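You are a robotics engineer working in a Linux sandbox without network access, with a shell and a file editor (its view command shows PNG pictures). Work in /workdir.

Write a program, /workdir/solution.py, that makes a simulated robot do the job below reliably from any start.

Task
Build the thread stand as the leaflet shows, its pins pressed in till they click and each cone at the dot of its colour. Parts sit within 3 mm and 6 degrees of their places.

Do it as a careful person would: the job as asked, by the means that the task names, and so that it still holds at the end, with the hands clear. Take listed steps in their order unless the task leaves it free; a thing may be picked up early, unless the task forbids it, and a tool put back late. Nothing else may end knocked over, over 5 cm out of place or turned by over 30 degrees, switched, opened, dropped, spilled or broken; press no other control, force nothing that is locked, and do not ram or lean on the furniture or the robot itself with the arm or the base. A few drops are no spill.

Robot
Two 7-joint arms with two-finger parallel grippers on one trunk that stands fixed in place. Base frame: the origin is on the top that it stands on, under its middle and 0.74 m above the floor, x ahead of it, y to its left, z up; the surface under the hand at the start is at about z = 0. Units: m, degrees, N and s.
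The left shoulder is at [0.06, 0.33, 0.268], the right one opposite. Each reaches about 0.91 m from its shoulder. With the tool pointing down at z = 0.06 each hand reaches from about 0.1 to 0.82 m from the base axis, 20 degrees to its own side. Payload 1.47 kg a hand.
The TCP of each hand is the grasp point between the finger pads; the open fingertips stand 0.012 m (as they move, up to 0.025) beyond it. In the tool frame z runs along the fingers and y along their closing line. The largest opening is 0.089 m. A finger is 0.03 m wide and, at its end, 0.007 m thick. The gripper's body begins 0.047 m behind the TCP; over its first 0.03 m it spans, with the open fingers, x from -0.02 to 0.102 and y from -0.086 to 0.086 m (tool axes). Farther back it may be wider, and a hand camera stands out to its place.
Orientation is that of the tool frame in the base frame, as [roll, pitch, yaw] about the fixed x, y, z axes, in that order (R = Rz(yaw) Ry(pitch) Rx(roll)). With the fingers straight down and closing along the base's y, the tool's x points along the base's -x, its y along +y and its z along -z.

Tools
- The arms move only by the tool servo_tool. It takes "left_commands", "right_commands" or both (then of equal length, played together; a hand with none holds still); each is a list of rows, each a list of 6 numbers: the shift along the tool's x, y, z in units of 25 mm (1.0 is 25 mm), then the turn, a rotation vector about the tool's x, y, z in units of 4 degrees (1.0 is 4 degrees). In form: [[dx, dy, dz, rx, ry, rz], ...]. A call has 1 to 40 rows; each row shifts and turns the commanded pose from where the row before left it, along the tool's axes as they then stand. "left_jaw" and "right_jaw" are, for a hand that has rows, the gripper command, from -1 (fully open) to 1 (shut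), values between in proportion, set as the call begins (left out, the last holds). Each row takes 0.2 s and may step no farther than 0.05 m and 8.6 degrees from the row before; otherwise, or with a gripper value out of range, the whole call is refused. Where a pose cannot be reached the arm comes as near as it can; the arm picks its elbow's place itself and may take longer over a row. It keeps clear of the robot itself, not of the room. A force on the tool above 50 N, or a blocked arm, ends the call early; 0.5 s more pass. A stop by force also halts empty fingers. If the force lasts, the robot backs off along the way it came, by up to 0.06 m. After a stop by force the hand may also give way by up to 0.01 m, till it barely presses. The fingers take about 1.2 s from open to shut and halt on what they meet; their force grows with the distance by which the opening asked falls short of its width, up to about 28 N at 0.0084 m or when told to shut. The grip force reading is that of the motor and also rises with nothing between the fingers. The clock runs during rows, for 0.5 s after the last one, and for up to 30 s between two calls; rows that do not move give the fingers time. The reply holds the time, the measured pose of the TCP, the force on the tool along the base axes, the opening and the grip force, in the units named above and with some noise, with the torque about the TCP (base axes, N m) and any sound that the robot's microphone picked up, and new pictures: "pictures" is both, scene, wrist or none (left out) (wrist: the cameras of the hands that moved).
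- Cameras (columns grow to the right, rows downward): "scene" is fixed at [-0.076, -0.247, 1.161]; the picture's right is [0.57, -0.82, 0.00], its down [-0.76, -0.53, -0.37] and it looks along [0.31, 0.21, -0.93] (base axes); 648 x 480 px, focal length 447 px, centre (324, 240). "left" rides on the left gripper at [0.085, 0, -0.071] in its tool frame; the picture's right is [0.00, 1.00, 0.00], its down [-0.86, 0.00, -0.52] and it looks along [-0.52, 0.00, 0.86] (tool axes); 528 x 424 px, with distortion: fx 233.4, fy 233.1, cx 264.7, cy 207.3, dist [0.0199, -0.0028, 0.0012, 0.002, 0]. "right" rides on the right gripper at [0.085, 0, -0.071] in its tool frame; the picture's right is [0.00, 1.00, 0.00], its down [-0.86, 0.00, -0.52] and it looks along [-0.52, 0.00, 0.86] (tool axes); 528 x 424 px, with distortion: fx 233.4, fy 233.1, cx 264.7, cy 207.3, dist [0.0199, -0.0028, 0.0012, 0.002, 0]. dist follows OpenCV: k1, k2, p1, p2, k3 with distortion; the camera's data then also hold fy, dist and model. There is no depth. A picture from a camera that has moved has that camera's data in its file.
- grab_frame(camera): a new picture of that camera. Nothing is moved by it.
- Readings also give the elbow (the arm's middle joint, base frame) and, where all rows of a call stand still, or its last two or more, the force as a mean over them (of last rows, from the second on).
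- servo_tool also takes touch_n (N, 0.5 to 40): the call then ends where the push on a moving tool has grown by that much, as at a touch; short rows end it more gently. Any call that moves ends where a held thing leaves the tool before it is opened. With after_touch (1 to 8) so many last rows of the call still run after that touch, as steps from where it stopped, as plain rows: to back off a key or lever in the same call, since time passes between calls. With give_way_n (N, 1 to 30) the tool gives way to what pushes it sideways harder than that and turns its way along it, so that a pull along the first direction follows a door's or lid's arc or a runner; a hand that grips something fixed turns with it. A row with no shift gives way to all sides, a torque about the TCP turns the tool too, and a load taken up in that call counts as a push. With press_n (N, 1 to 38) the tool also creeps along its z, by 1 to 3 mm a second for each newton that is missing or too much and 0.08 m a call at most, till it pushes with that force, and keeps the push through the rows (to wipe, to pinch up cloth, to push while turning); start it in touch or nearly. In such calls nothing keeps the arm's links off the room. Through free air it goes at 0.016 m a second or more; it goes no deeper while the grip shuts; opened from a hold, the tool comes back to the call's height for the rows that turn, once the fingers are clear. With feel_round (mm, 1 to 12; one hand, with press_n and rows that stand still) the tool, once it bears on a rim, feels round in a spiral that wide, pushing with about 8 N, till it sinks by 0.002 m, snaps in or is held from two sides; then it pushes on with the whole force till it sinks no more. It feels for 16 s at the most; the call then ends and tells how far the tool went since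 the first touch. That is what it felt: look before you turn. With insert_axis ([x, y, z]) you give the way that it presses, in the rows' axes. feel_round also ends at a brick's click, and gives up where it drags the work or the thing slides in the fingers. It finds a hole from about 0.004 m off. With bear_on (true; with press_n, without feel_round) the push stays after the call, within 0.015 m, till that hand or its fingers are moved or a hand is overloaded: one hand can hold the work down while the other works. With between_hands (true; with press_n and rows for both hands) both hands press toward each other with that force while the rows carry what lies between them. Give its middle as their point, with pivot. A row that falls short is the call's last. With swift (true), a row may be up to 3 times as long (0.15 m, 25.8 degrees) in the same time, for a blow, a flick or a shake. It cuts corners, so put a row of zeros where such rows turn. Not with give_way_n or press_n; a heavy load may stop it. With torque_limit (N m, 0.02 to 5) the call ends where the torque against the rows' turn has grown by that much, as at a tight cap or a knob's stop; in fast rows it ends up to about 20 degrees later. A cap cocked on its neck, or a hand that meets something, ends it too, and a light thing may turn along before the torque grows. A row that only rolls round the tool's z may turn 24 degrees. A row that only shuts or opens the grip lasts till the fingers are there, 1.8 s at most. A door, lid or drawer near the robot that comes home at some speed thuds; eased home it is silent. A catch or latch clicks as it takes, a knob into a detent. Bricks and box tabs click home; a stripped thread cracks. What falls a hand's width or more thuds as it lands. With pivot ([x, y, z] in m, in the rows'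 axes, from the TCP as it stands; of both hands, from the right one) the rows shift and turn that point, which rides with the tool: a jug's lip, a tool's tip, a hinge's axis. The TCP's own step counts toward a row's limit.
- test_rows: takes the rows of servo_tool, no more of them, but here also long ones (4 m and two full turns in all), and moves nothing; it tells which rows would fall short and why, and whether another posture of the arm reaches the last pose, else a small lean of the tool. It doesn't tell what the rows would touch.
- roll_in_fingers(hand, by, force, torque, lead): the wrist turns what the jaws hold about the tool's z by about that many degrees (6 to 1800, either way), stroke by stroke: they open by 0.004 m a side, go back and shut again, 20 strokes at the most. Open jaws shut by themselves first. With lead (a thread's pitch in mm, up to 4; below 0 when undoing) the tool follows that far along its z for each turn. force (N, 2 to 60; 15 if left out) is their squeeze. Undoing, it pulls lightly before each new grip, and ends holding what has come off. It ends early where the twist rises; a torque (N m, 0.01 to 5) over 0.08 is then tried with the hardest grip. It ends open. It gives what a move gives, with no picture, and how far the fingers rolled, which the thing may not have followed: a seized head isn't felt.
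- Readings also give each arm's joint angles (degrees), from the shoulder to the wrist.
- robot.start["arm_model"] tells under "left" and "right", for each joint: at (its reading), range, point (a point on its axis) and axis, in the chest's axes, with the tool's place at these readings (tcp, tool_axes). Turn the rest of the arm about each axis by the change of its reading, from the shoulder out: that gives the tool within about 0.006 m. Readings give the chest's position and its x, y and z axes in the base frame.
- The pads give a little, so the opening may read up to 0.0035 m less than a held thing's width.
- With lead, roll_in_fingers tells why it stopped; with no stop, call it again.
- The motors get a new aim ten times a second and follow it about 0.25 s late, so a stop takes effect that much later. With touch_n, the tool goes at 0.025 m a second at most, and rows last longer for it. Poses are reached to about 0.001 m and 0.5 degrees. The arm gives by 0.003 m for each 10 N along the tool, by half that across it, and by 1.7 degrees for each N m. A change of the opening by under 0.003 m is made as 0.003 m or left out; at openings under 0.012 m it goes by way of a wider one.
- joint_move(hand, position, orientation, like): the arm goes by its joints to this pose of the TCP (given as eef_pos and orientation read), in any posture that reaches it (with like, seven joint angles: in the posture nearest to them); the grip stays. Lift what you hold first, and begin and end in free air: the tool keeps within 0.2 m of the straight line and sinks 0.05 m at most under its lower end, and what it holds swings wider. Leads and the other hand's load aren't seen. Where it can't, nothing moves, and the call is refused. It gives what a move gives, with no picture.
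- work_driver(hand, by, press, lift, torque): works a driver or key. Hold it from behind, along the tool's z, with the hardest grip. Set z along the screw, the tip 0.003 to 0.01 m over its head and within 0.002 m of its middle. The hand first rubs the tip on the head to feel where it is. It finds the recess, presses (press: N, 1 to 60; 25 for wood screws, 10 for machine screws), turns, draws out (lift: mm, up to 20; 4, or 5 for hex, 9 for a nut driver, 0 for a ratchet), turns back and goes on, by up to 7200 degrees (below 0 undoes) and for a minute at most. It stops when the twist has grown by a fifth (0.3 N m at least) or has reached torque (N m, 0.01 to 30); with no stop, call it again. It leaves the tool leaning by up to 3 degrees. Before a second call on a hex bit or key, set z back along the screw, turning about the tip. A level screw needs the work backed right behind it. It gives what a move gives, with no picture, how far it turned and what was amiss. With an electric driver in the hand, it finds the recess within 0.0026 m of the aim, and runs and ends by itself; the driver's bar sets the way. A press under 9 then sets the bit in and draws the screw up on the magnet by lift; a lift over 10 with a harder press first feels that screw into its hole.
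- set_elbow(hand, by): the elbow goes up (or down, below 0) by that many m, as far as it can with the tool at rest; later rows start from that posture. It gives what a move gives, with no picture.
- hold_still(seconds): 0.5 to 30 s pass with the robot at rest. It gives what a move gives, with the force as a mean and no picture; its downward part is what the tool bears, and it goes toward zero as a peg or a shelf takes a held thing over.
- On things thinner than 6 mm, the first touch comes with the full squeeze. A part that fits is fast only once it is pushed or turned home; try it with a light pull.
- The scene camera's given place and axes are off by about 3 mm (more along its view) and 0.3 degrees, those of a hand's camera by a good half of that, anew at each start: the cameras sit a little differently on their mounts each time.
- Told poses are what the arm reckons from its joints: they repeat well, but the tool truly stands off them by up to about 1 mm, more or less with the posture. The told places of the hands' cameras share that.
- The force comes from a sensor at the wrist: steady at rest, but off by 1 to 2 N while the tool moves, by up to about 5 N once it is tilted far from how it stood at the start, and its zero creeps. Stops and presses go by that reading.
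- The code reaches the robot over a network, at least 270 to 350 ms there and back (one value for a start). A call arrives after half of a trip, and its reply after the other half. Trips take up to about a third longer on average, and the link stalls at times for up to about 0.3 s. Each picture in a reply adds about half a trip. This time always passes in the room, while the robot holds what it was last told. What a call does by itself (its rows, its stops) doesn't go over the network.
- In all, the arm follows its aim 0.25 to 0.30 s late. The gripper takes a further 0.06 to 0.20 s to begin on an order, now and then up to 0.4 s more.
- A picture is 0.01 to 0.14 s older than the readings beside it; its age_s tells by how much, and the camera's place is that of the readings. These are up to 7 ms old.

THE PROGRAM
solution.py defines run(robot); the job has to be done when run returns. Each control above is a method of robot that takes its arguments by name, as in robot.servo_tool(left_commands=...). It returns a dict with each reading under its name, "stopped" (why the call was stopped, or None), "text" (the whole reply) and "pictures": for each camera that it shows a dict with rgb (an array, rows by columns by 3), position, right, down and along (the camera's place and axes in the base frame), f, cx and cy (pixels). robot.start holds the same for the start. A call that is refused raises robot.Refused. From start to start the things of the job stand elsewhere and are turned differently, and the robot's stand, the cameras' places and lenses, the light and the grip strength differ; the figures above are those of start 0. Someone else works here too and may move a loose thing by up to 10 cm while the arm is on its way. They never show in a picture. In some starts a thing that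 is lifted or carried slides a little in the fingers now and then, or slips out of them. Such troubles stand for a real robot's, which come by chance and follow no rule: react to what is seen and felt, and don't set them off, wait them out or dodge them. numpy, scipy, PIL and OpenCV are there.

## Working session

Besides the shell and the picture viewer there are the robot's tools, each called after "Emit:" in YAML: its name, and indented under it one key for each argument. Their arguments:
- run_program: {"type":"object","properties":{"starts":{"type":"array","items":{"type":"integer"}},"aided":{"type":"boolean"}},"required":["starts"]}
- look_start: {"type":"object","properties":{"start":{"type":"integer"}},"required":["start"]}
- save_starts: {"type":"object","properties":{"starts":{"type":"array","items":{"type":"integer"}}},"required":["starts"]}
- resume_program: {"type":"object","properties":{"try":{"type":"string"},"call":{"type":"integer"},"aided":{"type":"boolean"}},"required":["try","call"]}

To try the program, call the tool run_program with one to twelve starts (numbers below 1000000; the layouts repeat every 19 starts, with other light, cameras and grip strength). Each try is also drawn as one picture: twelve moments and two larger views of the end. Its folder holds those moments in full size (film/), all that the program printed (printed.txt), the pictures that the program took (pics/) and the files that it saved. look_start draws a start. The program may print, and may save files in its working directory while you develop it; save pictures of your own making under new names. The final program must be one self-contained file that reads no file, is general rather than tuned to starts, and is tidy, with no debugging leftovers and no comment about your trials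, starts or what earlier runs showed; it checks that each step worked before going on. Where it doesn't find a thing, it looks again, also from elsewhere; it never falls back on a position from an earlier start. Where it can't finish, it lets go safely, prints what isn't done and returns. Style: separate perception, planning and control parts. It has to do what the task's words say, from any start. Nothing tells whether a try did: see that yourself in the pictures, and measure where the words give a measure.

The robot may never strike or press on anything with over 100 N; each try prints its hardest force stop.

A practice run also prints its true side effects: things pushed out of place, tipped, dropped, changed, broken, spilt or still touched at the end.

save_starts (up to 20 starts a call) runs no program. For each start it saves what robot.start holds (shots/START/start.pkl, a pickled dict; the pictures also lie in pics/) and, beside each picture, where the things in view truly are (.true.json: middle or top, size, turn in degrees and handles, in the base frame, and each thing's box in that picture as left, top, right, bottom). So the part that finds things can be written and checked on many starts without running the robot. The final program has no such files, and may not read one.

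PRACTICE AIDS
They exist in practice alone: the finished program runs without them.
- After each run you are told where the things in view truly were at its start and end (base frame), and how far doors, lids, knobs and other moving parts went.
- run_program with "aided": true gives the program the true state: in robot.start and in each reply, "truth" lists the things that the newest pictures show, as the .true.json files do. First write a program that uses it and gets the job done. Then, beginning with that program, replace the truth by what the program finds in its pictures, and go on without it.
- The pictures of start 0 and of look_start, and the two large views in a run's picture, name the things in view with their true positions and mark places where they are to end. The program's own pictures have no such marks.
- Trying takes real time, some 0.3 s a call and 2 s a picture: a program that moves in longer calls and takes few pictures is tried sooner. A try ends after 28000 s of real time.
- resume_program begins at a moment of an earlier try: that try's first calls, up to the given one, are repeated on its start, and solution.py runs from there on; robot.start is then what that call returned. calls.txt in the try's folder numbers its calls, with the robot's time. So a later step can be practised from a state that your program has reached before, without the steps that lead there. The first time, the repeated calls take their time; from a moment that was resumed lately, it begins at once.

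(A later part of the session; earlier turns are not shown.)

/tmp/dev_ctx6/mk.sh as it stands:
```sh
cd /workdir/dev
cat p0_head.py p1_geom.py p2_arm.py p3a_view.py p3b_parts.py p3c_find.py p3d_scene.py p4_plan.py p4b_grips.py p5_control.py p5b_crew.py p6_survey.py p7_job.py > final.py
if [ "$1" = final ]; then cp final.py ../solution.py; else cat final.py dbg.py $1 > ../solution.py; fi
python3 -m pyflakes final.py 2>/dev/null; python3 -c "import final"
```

```bash
cd /workdir/dev; sed -n 62,284p p4b_grips.py; cat p5b_crew.py
```

```text
    CONE: [Hold((0, 0, 0.082), 0.042), Hold((0, 0, 0.066), 0.046, cost=1), Hold((0, 0, 0.035), 0.052, is_final=False)],
    MAST: [Hold((0, 0, 0.158), 0.008, EX), Hold((0, 0, 0.158), 0.016, EY, 1)]
          + [Hold((0, 0, z), width, across, cost, False)
             for z, cost in ((0.1, 0), (0.05, 1)) for width, across in ((0.008, EX), (0.016, EY))],
    GUIDE: [Hold((0, 0, 0.024), 0.025, EY)]
           + [Hold((side * x, 0, 0.022), width, across, cost, False) for side in (-1, 1)
              for x, cost in ((0.045, 0), (0.09, 2)) for width, across in ((0.025, EY), (0.008, EZ))]}


@dataclass
class Grip:
    """The tool's pose in a part's frame; `play` is how much wider than the part the fingers come to it."""
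    hold: Hold
    pose: Pose
    play: float

    @property
    def opening(self):
        return self.hold.width + self.play

    @property
    def lean(self):
        """Degrees between the tool and straight down while the part is built in."""
        return angle_between(self.pose.axis, -EZ)

    @property
    def is_final(self):
        return self.hold.is_final and self.lean < 55

    @property
    def spheres(self):
        return moved_spheres(self.pose, hand_spheres(self.opening))


def grips_on(thing, level=-1.0, play=PLAYS[0]):
    """The grips that come at a thing from above and keep the fingertips off the level that it rests on."""
    up = thing.pose.R[2]
    for hold in HOLDS[thing.kind]:
        if hold.across is not None:
            closings = [hold.across, -hold.across]
        elif abs(up[2]) > 0.7:
            closings = list(rot_z(np.radians(np.arange(0, 360, 20))) @ thing.pose.R[0] * vec(1, 1, 0))
        else:
            closings = [np.cross(up, EZ), np.cross(EZ, up)]
        for closing in map(unit, closings):
            straight = -EZ if abs(closing[2]) < 0.5 else EY
            for angle in np.radians(np.arange(-180, 180, 15)):
                approach = rot_of(angle * closing) @ straight
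                if angle_between(approach, -up) <= STEEPEST and abs(closing @ up) < 0.4:
                    pose = _tool_on(hold, np.column_stack([np.cross(closing, approach), closing, approach]),
                                    up, (thing.pose @ vec(*hold.point))[2] - level)
                    if pose:
                        yield Grip(hold, pose, play)


def _tool_on(hold, axes, up, height):
    """Puts the hold in the middle of the pads, or as much nearer to their lowest corner as the level asks."""
    tip, (slant, roll, down) = fingertip(hold.width), up @ axes
    height -= max(abs(roll) - 0.03, 0) * (hold.width / 2 + 0.016)
    for aside in (0.0, 0.008):
        beyond = max(0.012, tip + (0.0015 + (0.015 - aside) * abs(slant) - height) / -down)
        if beyond < tip - 0.0015:
            return Pose(hold.point - axes @ vec(-np.sign(slant) * aside, 0, beyond), axes)
    return None


@functools.lru_cache(maxsize=None)
def final_grips(kind, hold):
    """The grips that serve to build a part in and lie well away from a hold."""
    return [grip for grip in grips_on(Thing(kind, Pose()))
            if grip.is_final and norm(vec(*grip.hold.point) - hold.point) > 0.03]


def takeovers(kind, grip):
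    """The final grips, best first, with which the other hand can take a part that is held so."""
    held = grip.spheres
    finals = [other for other in final_grips(kind, grip.hold) if -0.77 < other.pose.axis @ grip.pose.axis < 0.94]
    for other in sorted(finals, key=takeover_cost(grip)):
        if gap_between(other.spheres, held) > 0.009:
            yield other


def takeover_cost(grip):
    return lambda other: (other.hold.cost + other.lean / 12
                          + max(angle_between(other.pose.axis, grip.pose.axis) - 100, 0) / 8)


def rests_within_reach(kind, grip):
    """(rank, pose) of each way to put a part down from a grip with the tool not too flat.

    The last resort for a rod is to lean it far over on its foot."""
    closing = grip.pose.R[:, 1]
    rolls = np.arctan2(closing[0], closing[1]) * kind.is_round + vec(0, np.pi)
    ways = [(rank, rest @ Pose(R=rot_z(roll))) for rank, rest in enumerate(kind.rests.values()) for roll in rolls]
    for turn in (rot_of(angle * closing) for angle in (-1.0, 1.0) if kind in SLOTS):
        ways.append((2, Pose(vec(*turn[:2, 2] * -0.55 * kind.height, 0.006), turn)))
    for rank, pose in ways:
        tool = pose @ grip.pose
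        if angle_between(tool.axis, -EZ) <= STEEPEST and abs(tool.R[2, 1]) < 0.3:
            yield rank, pose


def grip_cost(thing, grip):
    """What a grip costs, with the hand-over or the putting down that it calls for."""
    cost = grip.hold.cost + angle_between(thing.pose.R @ grip.pose.axis, -EZ) / 20
    if grip.is_final:
        return cost + grip.lean / 15
    other = next(takeovers(thing.kind, grip), None)
    if other:
        return cost + 4 + takeover_cost(grip)(other)
    return cost + 10 + 5 * min((rank for rank, _ in rests_within_reach(thing.kind, grip)), default=3)


def pick_stroke(thing, grip, cost=0.0):
    """From high up along the tool's axis to the grip, then straight up."""
    at = thing.pose @ grip.pose
    way = max((CEILING + 0.025 - at.p[2]) / -at.axis[2], 0.085)
    lowest = (thing.pose @ thing.kind.hull[:, :3])[:, 2].min() - 0.01
    return Stroke([at.shifted(-way * at.axis), at, at.raised(max(CEILING - lowest, 0.03))],
                  hand_spheres(grip.opening), cost, grip)


def picking_strokes(thing, levels, play, final):
    """The strokes that pick a part up in a grip that is final, or in one that is not."""
    ways = [thing, thing.end_for_end()] if thing.kind is MAST and thing.rest in MAST.rests else [thing]
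    return [pick_stroke(way, grip, grip_cost(way, grip) + 2 * PLAYS.index(play)) for way in ways for level in levels
            for grip in grips_on(way, level, play) if grip.is_final == final]


def shoving_strokes(thing, level, room_at):
    """Strokes in which the shut fingers push a lying part by one end: lengthwise, then aslant towards more room."""
    half, frame, strokes = thing.kind.half_length, frame_of(thing), []
    for turn, length, veer in itertools.product((0, np.pi), (0.005, 0.06, 0.12), (-0.026, 0.026)):
        end = Pose((*frame.p[:2], level), frame.R @ rot_z(turn)) @ Pose((-half, 0, 0))
        path = [vec(-0.012, 0, 0), vec(length, 0, 0), vec(length + 0.037, veer, 0)]
        room = room_at(end @ np.linspace(path[-1], path[-1] + vec(2 * half, -veer, 0), 7) + 0.004 * EZ, level)
        cost = 8 * length + 150 * max(0.028 - room[:2].min(), 0) + 5 * (room.min() < 0.001)
        for heading, depth, edge in ((90, 0.007, 0.0125), (270, 0.007, 0.0125), (0, 0.015, 0.005), (180, 0.015, 0.005)):
            for aside in (0, np.sign(veer) * edge):
                tools = [end @ Pose(point + vec(-depth, aside, fingertip(0) + 0.002), tool_down(heading))
                         for point in path]
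                strokes.append(Stroke([tools[0].raised(CEILING), *tools, tools[-1].raised(CEILING)], hand_spheres(0),
                                      cost + (aside != 0)))
    return strokes


def dragging_strokes(pad, ways):
    """Strokes in which a corner of the shut fingers hooks a pad by its hole and draws it one of the ways."""
    strokes = []
    for (rank, way), heading, lean in itertools.product(enumerate(ways), range(0, 360, 30), (-30, 30, 45)):
        turn, corner = tool_down(heading, lean), vec(-0.015 * np.sign(lean), 0, fingertip(0))
        hook = Pose(pad.middle - 0.003 * EZ - turn @ corner, turn)
        strokes.append(Stroke([hook.raised(CEILING), hook, hook.shifted(way), hook.shifted(way + CEILING * EZ)],
                              hand_spheres(0), rank + (lean != 45)))
    return strokes


def retreat_from(at):
    """Back along the tool's axis, then up."""
    clear = at.shifted(-0.06 * at.axis)
    return [clear, clear.raised(max(CEILING + 0.03 - clear.p[2], 0.02))]


def put_stroke(goal, grip, rise, cost=0.0):
    """From above down to where the held part stands at `goal`, and away."""
    at = goal @ grip.pose
    return Stroke([at.raised(rise), at, *retreat_from(at)], hand_spheres(grip.opening), cost, grip)


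def building_strokes(base, step, grip):
    rise = max(CEILING, step.mouth + 0.04) - step.seat - step.drop
    turns = np.radians(np.arange(0, 360, 20 if step.kind.is_round else 180))
    return [put_stroke((base @ step.pose(turn)).raised(step.drop), grip, rise) for turn in turns]


def resting_strokes(spots, kind, grip):
    """Strokes that put a held part down on one of the spots, at best the way up in which it is built in."""
    return [put_stroke(Pose(spot + 0.003 * EZ, rot_z(turn)) @ pose, grip, CEILING - spot[2], 5 * rank + 0.5 * order)
            for rank, pose in rests_within_reach(kind, grip) for order, spot in enumerate(spots)
            for turn in np.radians(np.arange(0, 360, 30))]


def meeting_strokes(giver, kind, grip):
    """Pairs of strokes, best first, in which the hands stand in a V and pass a part from one to the other."""
    across = -np.sign(SHOULDER[giver][1]) * EY
    for other in itertools.islice(takeovers(kind, grip), 12):
        down, over = unit(grip.pose.axis + other.pose.axis), unit(grip.pose.axis - other.pose.axis)
        in_part = Pose(grip.hold.point, np.column_stack([np.cross(over, down), over, down]))
        for point, turn in itertools.product(MEETING_POINTS, np.radians([0, -35, 35])):
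            part = Pose(point, rot_z(turn) @ np.column_stack([np.cross(across, -EZ), across, -EZ])) @ in_part.inv()
            give, take = part @ grip.pose, part @ other.pose
            yield (Stroke([give, give, give.shifted(-0.08 * give.axis)], None, 0.0, grip),
                   Stroke([take.shifted(-0.11 * take.axis), take], hand_spheres(other.opening), 0.0, other))


def viewing_strokes(target, distance, headings, lean, tool, cost=0.0):
    """Tool poses from which the hand's camera looks at a point."""
    turns = [tool_down(heading, lean) for heading in headings]
    return [Stroke([Pose(target - turn @ (distance * CAMERA_LOOKS + CAMERA_AT), turn)], tool, cost) for turn in turns]


def watching_strokes(target, eye, is_hidden, tool):
    """Tool poses whose camera sees a point from the side, across the line of sight from another `eye`."""
    turns = [(tool_down(heading, lean), lean) for heading in range(0, 360, 30) for lean in (-25, 5, 28, 55)]
    strokes = []
    for side, slope, distance in itertools.product(range(0, 360, 30), (30, 42, 55), (0.26, 0.34)):
        camera = target + distance * rot_z(np.radians(side)) @ rot_y(np.radians(-slope)) @ EX
        parallax = norm(np.cross(unit(camera - target), unit(eye - target)))
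        if parallax > 0.5 and not is_hidden(camera):
            for turn, lean in turns:
                sight = turn.T @ unit(target - camera)
                off_centre = angle_between(sight, CAMERA_LOOKS)
                if off_centre < 33 and sight[0] > -0.55:
                    cost = 4 * (1 - parallax) + 8 * (distance - 0.26) + off_centre / 60 + abs(lean) / 80
                    strokes.append(Stroke([Pose(camera - turn @ CAMERA_AT, turn)], tool, cost))
    return strokes


def parking_strokes(hand, tool, busy):
    """Places above the things and around the own shoulder, at best far from a `busy` point."""
    spots = [SHOULDER[hand] + vec(0.36 * np.cos(a), 0.36 * np.sin(a), 0.12) for a in np.radians(range(-80, 81, 20))]
    return [Stroke([Pose(spot, tool_down(heading))], tool, 10 * max(0.5 - norm((spot - busy)[:2]), 0))
            for spot in spots for heading in range(0, 360, 60)]
# =====================================================================================
# Control: both arms in the scene
# =====================================================================================

ALL_HEADINGS = range(0, 360, 30)
NO_SPHERES = np.zeros((0, 4))
ELBOW_ROOM = 0.04  # between the two arms
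LOW_AIR = block((0.12, -1, -1), (1, 1, 0.055))  # where a part may lie that has not been found yet


class Crew:
    """Takes the arms to where they are needed, clear of the scene and of each other."""

    def __init__(self, robot, scene):
        readings = dict(robot.start)
        self.arms = [Arm(robot, hand, readings) for hand in HANDS]
        self.scene = scene
        self.unseen = []
        self.tried = []
        self.random = np.random.default_rng(0)

    def other(self, arm):
        return self.arms[arm is self.arms[0]]

    def nearest_first(self, point):
        return sorted(self.arms, key=lambda arm: norm(point[:2] - SHOULDER[arm.hand][:2]))

    def space(self, arm, spheres, near=(), avoided=()):
        """The room for an arm beside some spheres. Its hand may pass close by the things `near`."""
        scene, shoulder = self.scene, drum(0.085, 0, 0.34, SHOULDER[self.other(arm).hand][:2])
        solids = scene.solids(*near) + scene.furniture + self.unseen + UNKNOWN_ROOM + HEAD_POST + COLUMNS + [shoulder]
        close = scene.supports() + [solid for thing in near for solid in scene.in_place(thing).solids]
        return Space(arm.hand, solids + list(avoided), close, spheres)

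    def plan(self, arm, strokes, near=(), beside=NO_SPHERES, least=0.002):
        """The best of the strokes, or None.

        Those like one that has just been tried count as worse, as do those at which the other arm cannot give way."""
        def wariness(pose):
            tries = sum(hand == arm.hand and norm(pose.p - before.p) < 0.03 and pose.turn_to(before) < 35
                        for hand, before in self.tried)
            return 1.5 * tries + 40 * max(0.25 - norm((pose.p - SHOULDER[self.other(arm).hand])[:2]), 0)

        strokes = [replace(stroke, cost=stroke.cost + wariness(stroke.work)) for stroke in strokes]
        cost_to = functools.partial(travel_cost, arm.q, arm.held is not None)
        return best_stroke(self.space(arm, beside, near), strokes, cost_to, least)

    def travel(self, arm, posture):
        for attempt in range(5):
            if postures_alike(arm.hand, arm.q, posture):
                return
            space = self.space(arm, self.other(arm).spheres(), avoided=[LOW_AIR])
            path = PathFinder(space, arm.hull(), arm.q, posture, self.random, arm.held is not None).find(attempt < 2)
            if path and all(arm.swing_to(q) for a, b in zip(path, path[1:])
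                            for q in split_for_joint_move(arm.hand, a, b)):
                return
            if not path and attempt:
                break
        raise Stuck(f"the {arm.hand} arm finds no way")

    def begin(self, arm, stroke, near=()):
        """Takes the arm to the beginning of a stroke, and makes sure that it can run it from there."""
        self.tried.append((arm.hand, stroke.work))
        self.make_room(arm, stroke)
        self.travel(arm, stroke.postures[0])
        space = self.space(arm, self.other(arm).spheres(), near)
        if np.isinf(run_along(space, stroke.poses, stroke.tool, arm.q[None], caution=0.0)[0][0]):
            raise Stuck(f"the {arm.hand} arm has come to a posture that does not serve")

    def make_room(self, arm, stroke):
        """Takes the other arm, if it is free, out of this one's way to a stroke, or else at least off the stroke."""
        other = self.other(arm)
        for count in () if other.held else (6, 1):
            postures = [*np.linspace(stroke.postures[0], arm.q, count, endpoint=False), stroke.postures[1]]
            zone = np.vstack([arm_spheres(arm.hand, q, arm.hull())[::2] for q in postures])
            if gap_between(other.spheres(), zone) > ELBOW_ROOM:
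                return
            if self.park(other, stroke.work.p, zone + vec(0, 0, 0, ELBOW_ROOM)):
                return

    def park(self, arm, busy, zone=NO_SPHERES):
        beside = np.vstack([zone, self.other(arm).spheres()])
        stroke = self.plan(arm, parking_strokes(arm.hand, arm.hull(), busy), beside=beside, least=0.02)
        return stroke is not None and self.manages(arm, stroke)

    def withdraw(self, arm):
        """Parks an arm away from the base, once it is known where things stand."""
        if BASE in self.scene.fixtures:
            self.park(arm, self.scene.base.p)

    def manages(self, arm, stroke):
        """Takes a free arm to the beginning of a stroke if there is a way."""
        try:
            self.travel(arm, stroke.postures[0])
        except Stuck:
            self.tried.append((arm.hand, stroke.work))
            return False
        return True

    def can_run(self, arm, stroke, near):
        """Whether the hand alone is clear of everything all along a stroke."""
        return self.space(arm, NO_SPHERES, near).tool_gap(samples_along(stroke.poses), stroke.tool) > -0.001

    def rise(self):
        """Lifts any hand that is down among the things straight up, until it is clear of them."""
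        for arm in self.arms:
            hull = moved_spheres(arm.pose, arm.hull())
            lowest = (hull @ vec(0, 0, 1, -1)).min()
            for lift in np.arange(0, 0.25, 0.02):
                room = self.scene.room_at(hull[:, :3] + lift * EZ) - hull[:, 3]
                if lowest + lift > CEILING - 0.02 and room.min() > 0.01:
                    break
            if lift:
                arm.feel_to(arm.aim.raised(lift), 20)

    # ---- looking

    def view(self, arm):
        """The hand camera's latest picture."""
        spheres = np.vstack([each.spheres(loaded=False) for each in self.arms])
        return View(arm.readings["pictures"][arm.hand], spheres, arm.mount, arm.tint)

    def look(self, arm, target=None, **options):
        """Comes to rest, at `target` if given, and takes a picture."""
        arm.move(target or arm.aim, wait=1, pictures="wrist", **options)
        return self.view(arm)

    def look_at(self, arm, point, distance, headings=ALL_HEADINGS, leans=(28, 10)):
        """A view of a point from above by a free hand, or None if it cannot get to one."""
        strokes = [stroke for k, lean in enumerate(leans) for stroke in
                   viewing_strokes(point, distance, headings, lean, hand_spheres(FULL_OPENING), 1.5 * k)]
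        other = self.other(arm)
        stroke = self.plan(arm, strokes, beside=other.spheres() if other.held else NO_SPHERES, least=0.012)
        if stroke is None:
            return None
        self.make_room(arm, stroke)
        return self.look(arm, opening=FULL_OPENING) if self.manages(arm, stroke) else None

    def view_of(self, point, distance, headings, leans):
        """A view of a point by the nearer free hand or else by the other; None if neither gets to one."""
        arms = (arm for arm in self.nearest_first(point) if not arm.held)
        return next(filter(None, (self.look_at(arm, point, distance, headings, leans) for arm in arms)), None)

    def views_of(self, point, offsets, distance=0.34):
        """Views of places around a point, by the nearer free hand or else by the other."""
        for arm in self.nearest_first(point):
            views = [] if arm.held else [self.look_at(arm, point + vec(*offset, 0), distance) for offset in offsets]
            if any(views):
                return [view for view in views if view]
        return []

    def post_watcher(self, arm, point, stroke, screens):
        """Sets the other hand to watch a point at which this one runs a stroke; None if it cannot."""
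        watcher, hull = self.other(arm), arm.spheres(loaded=False)
        busy = np.vstack([arm.spheres()] + [arm_spheres(arm.hand, q, stroke.tool) for q in stroke.postures]
                         + [moved_spheres(pose, stroke.tool) for pose in stroke.poses])
        targets = point + np.outer([0, 0.015, 0.03], EZ)

        def is_hidden(eye):
            return hidden_by(screens, eye, targets).any() or behind_spheres(hull, eye, targets).any()

        strokes = watching_strokes(point, arm.pose @ CAMERA_AT, is_hidden, watcher.hull())
        for _ in range(2):
            post = self.plan(watcher, strokes, beside=busy + vec(0, 0, 0, 0.012), least=0.015)
            if post and self.manages(watcher, post):
                return watcher
        return None
```

```bash
cd /workdir/dev; sh mk.sh final; cp final.py final031.py; cat p0_head.py; sed -n 1,22p p1_geom.py; awk 'length>120' final.py; grep -n -i "truth\|debug\|trial\|open(\|pickle\|TODO\|start [0-9]\|run [0-9]" final.py; diff final029.py final031.py; python3 fake.py 0 5
```

```text
"""Builds the thread stand: pins, felt pads, cone holders, cones, mast and guide.

Perception fits edge models of the parts to the hand cameras' pictures. Planning picks grips,
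postures and paths that keep clear of the scene. Control runs them by feel, and checks each step.
"""
import contextlib
import copy
import functools
import itertools
from dataclasses import dataclass, replace

import cv2
import numpy as np
from scipy import ndimage
from scipy.spatial.transform import Rotation

# =====================================================================================
# Geometry helpers
# =====================================================================================

EX, EY, EZ = np.eye(3)
FLIP = np.diag([1.0, -1.0, -1.0])
HANDS = ("left", "right")


def vec(*values):
    return np.array(values, float)
752,753c752,754
<     ring(0.011, 0.11, 16, wall=0) + ring(0.0072, 0.11, 14, DARK) + ring(0.0188, 0.099, 20, wall=0.1)
<     + flanks((0.0272, 0.014), (0.019, 0.097), 12) + ring(0.0255, 0.0, 20, face=-1, wall=0.1),
---
>     ring(0.0105, 0.11, 16, wall=0) + ring(0.0072, 0.11, 14, DARK) + ring(0.0189, 0.098, 20, wall=0.1)
>     + flanks((0.0277, 0.0134), (0.019, 0.0964), 12) + ring(0.0269, 0.0096, 20, face=0, wall=0.1)
>     + ring(0.0263, 0.0, 20, face=-1, wall=-0.5),
780c781
< DOT_EDGES = joined(ring(0.011, PLATE_TOP, 24, DARK, at=(x, DOT_Y)) for x in STATIONS)
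---
> DOT_EDGES = joined(ring(0.01085, PLATE_TOP, 24, DARK, at=(x, DOT_Y)) for x in STATIONS)
786c787
<     "base", DOT_EDGES + rim((-0.1725, -0.066), (0.1725, 0.054), PLATE_TOP, (16, 6), BRIGHT),
---
>     "base", DOT_EDGES + rim((-0.172, -0.0656), (0.172, 0.0535), 0.0157, (16, 6), BRIGHT),
0 True cpu 26 calls 455 jm 129 hand_over True
5 True cpu 18 calls 404 jm 78 hand_over True
```

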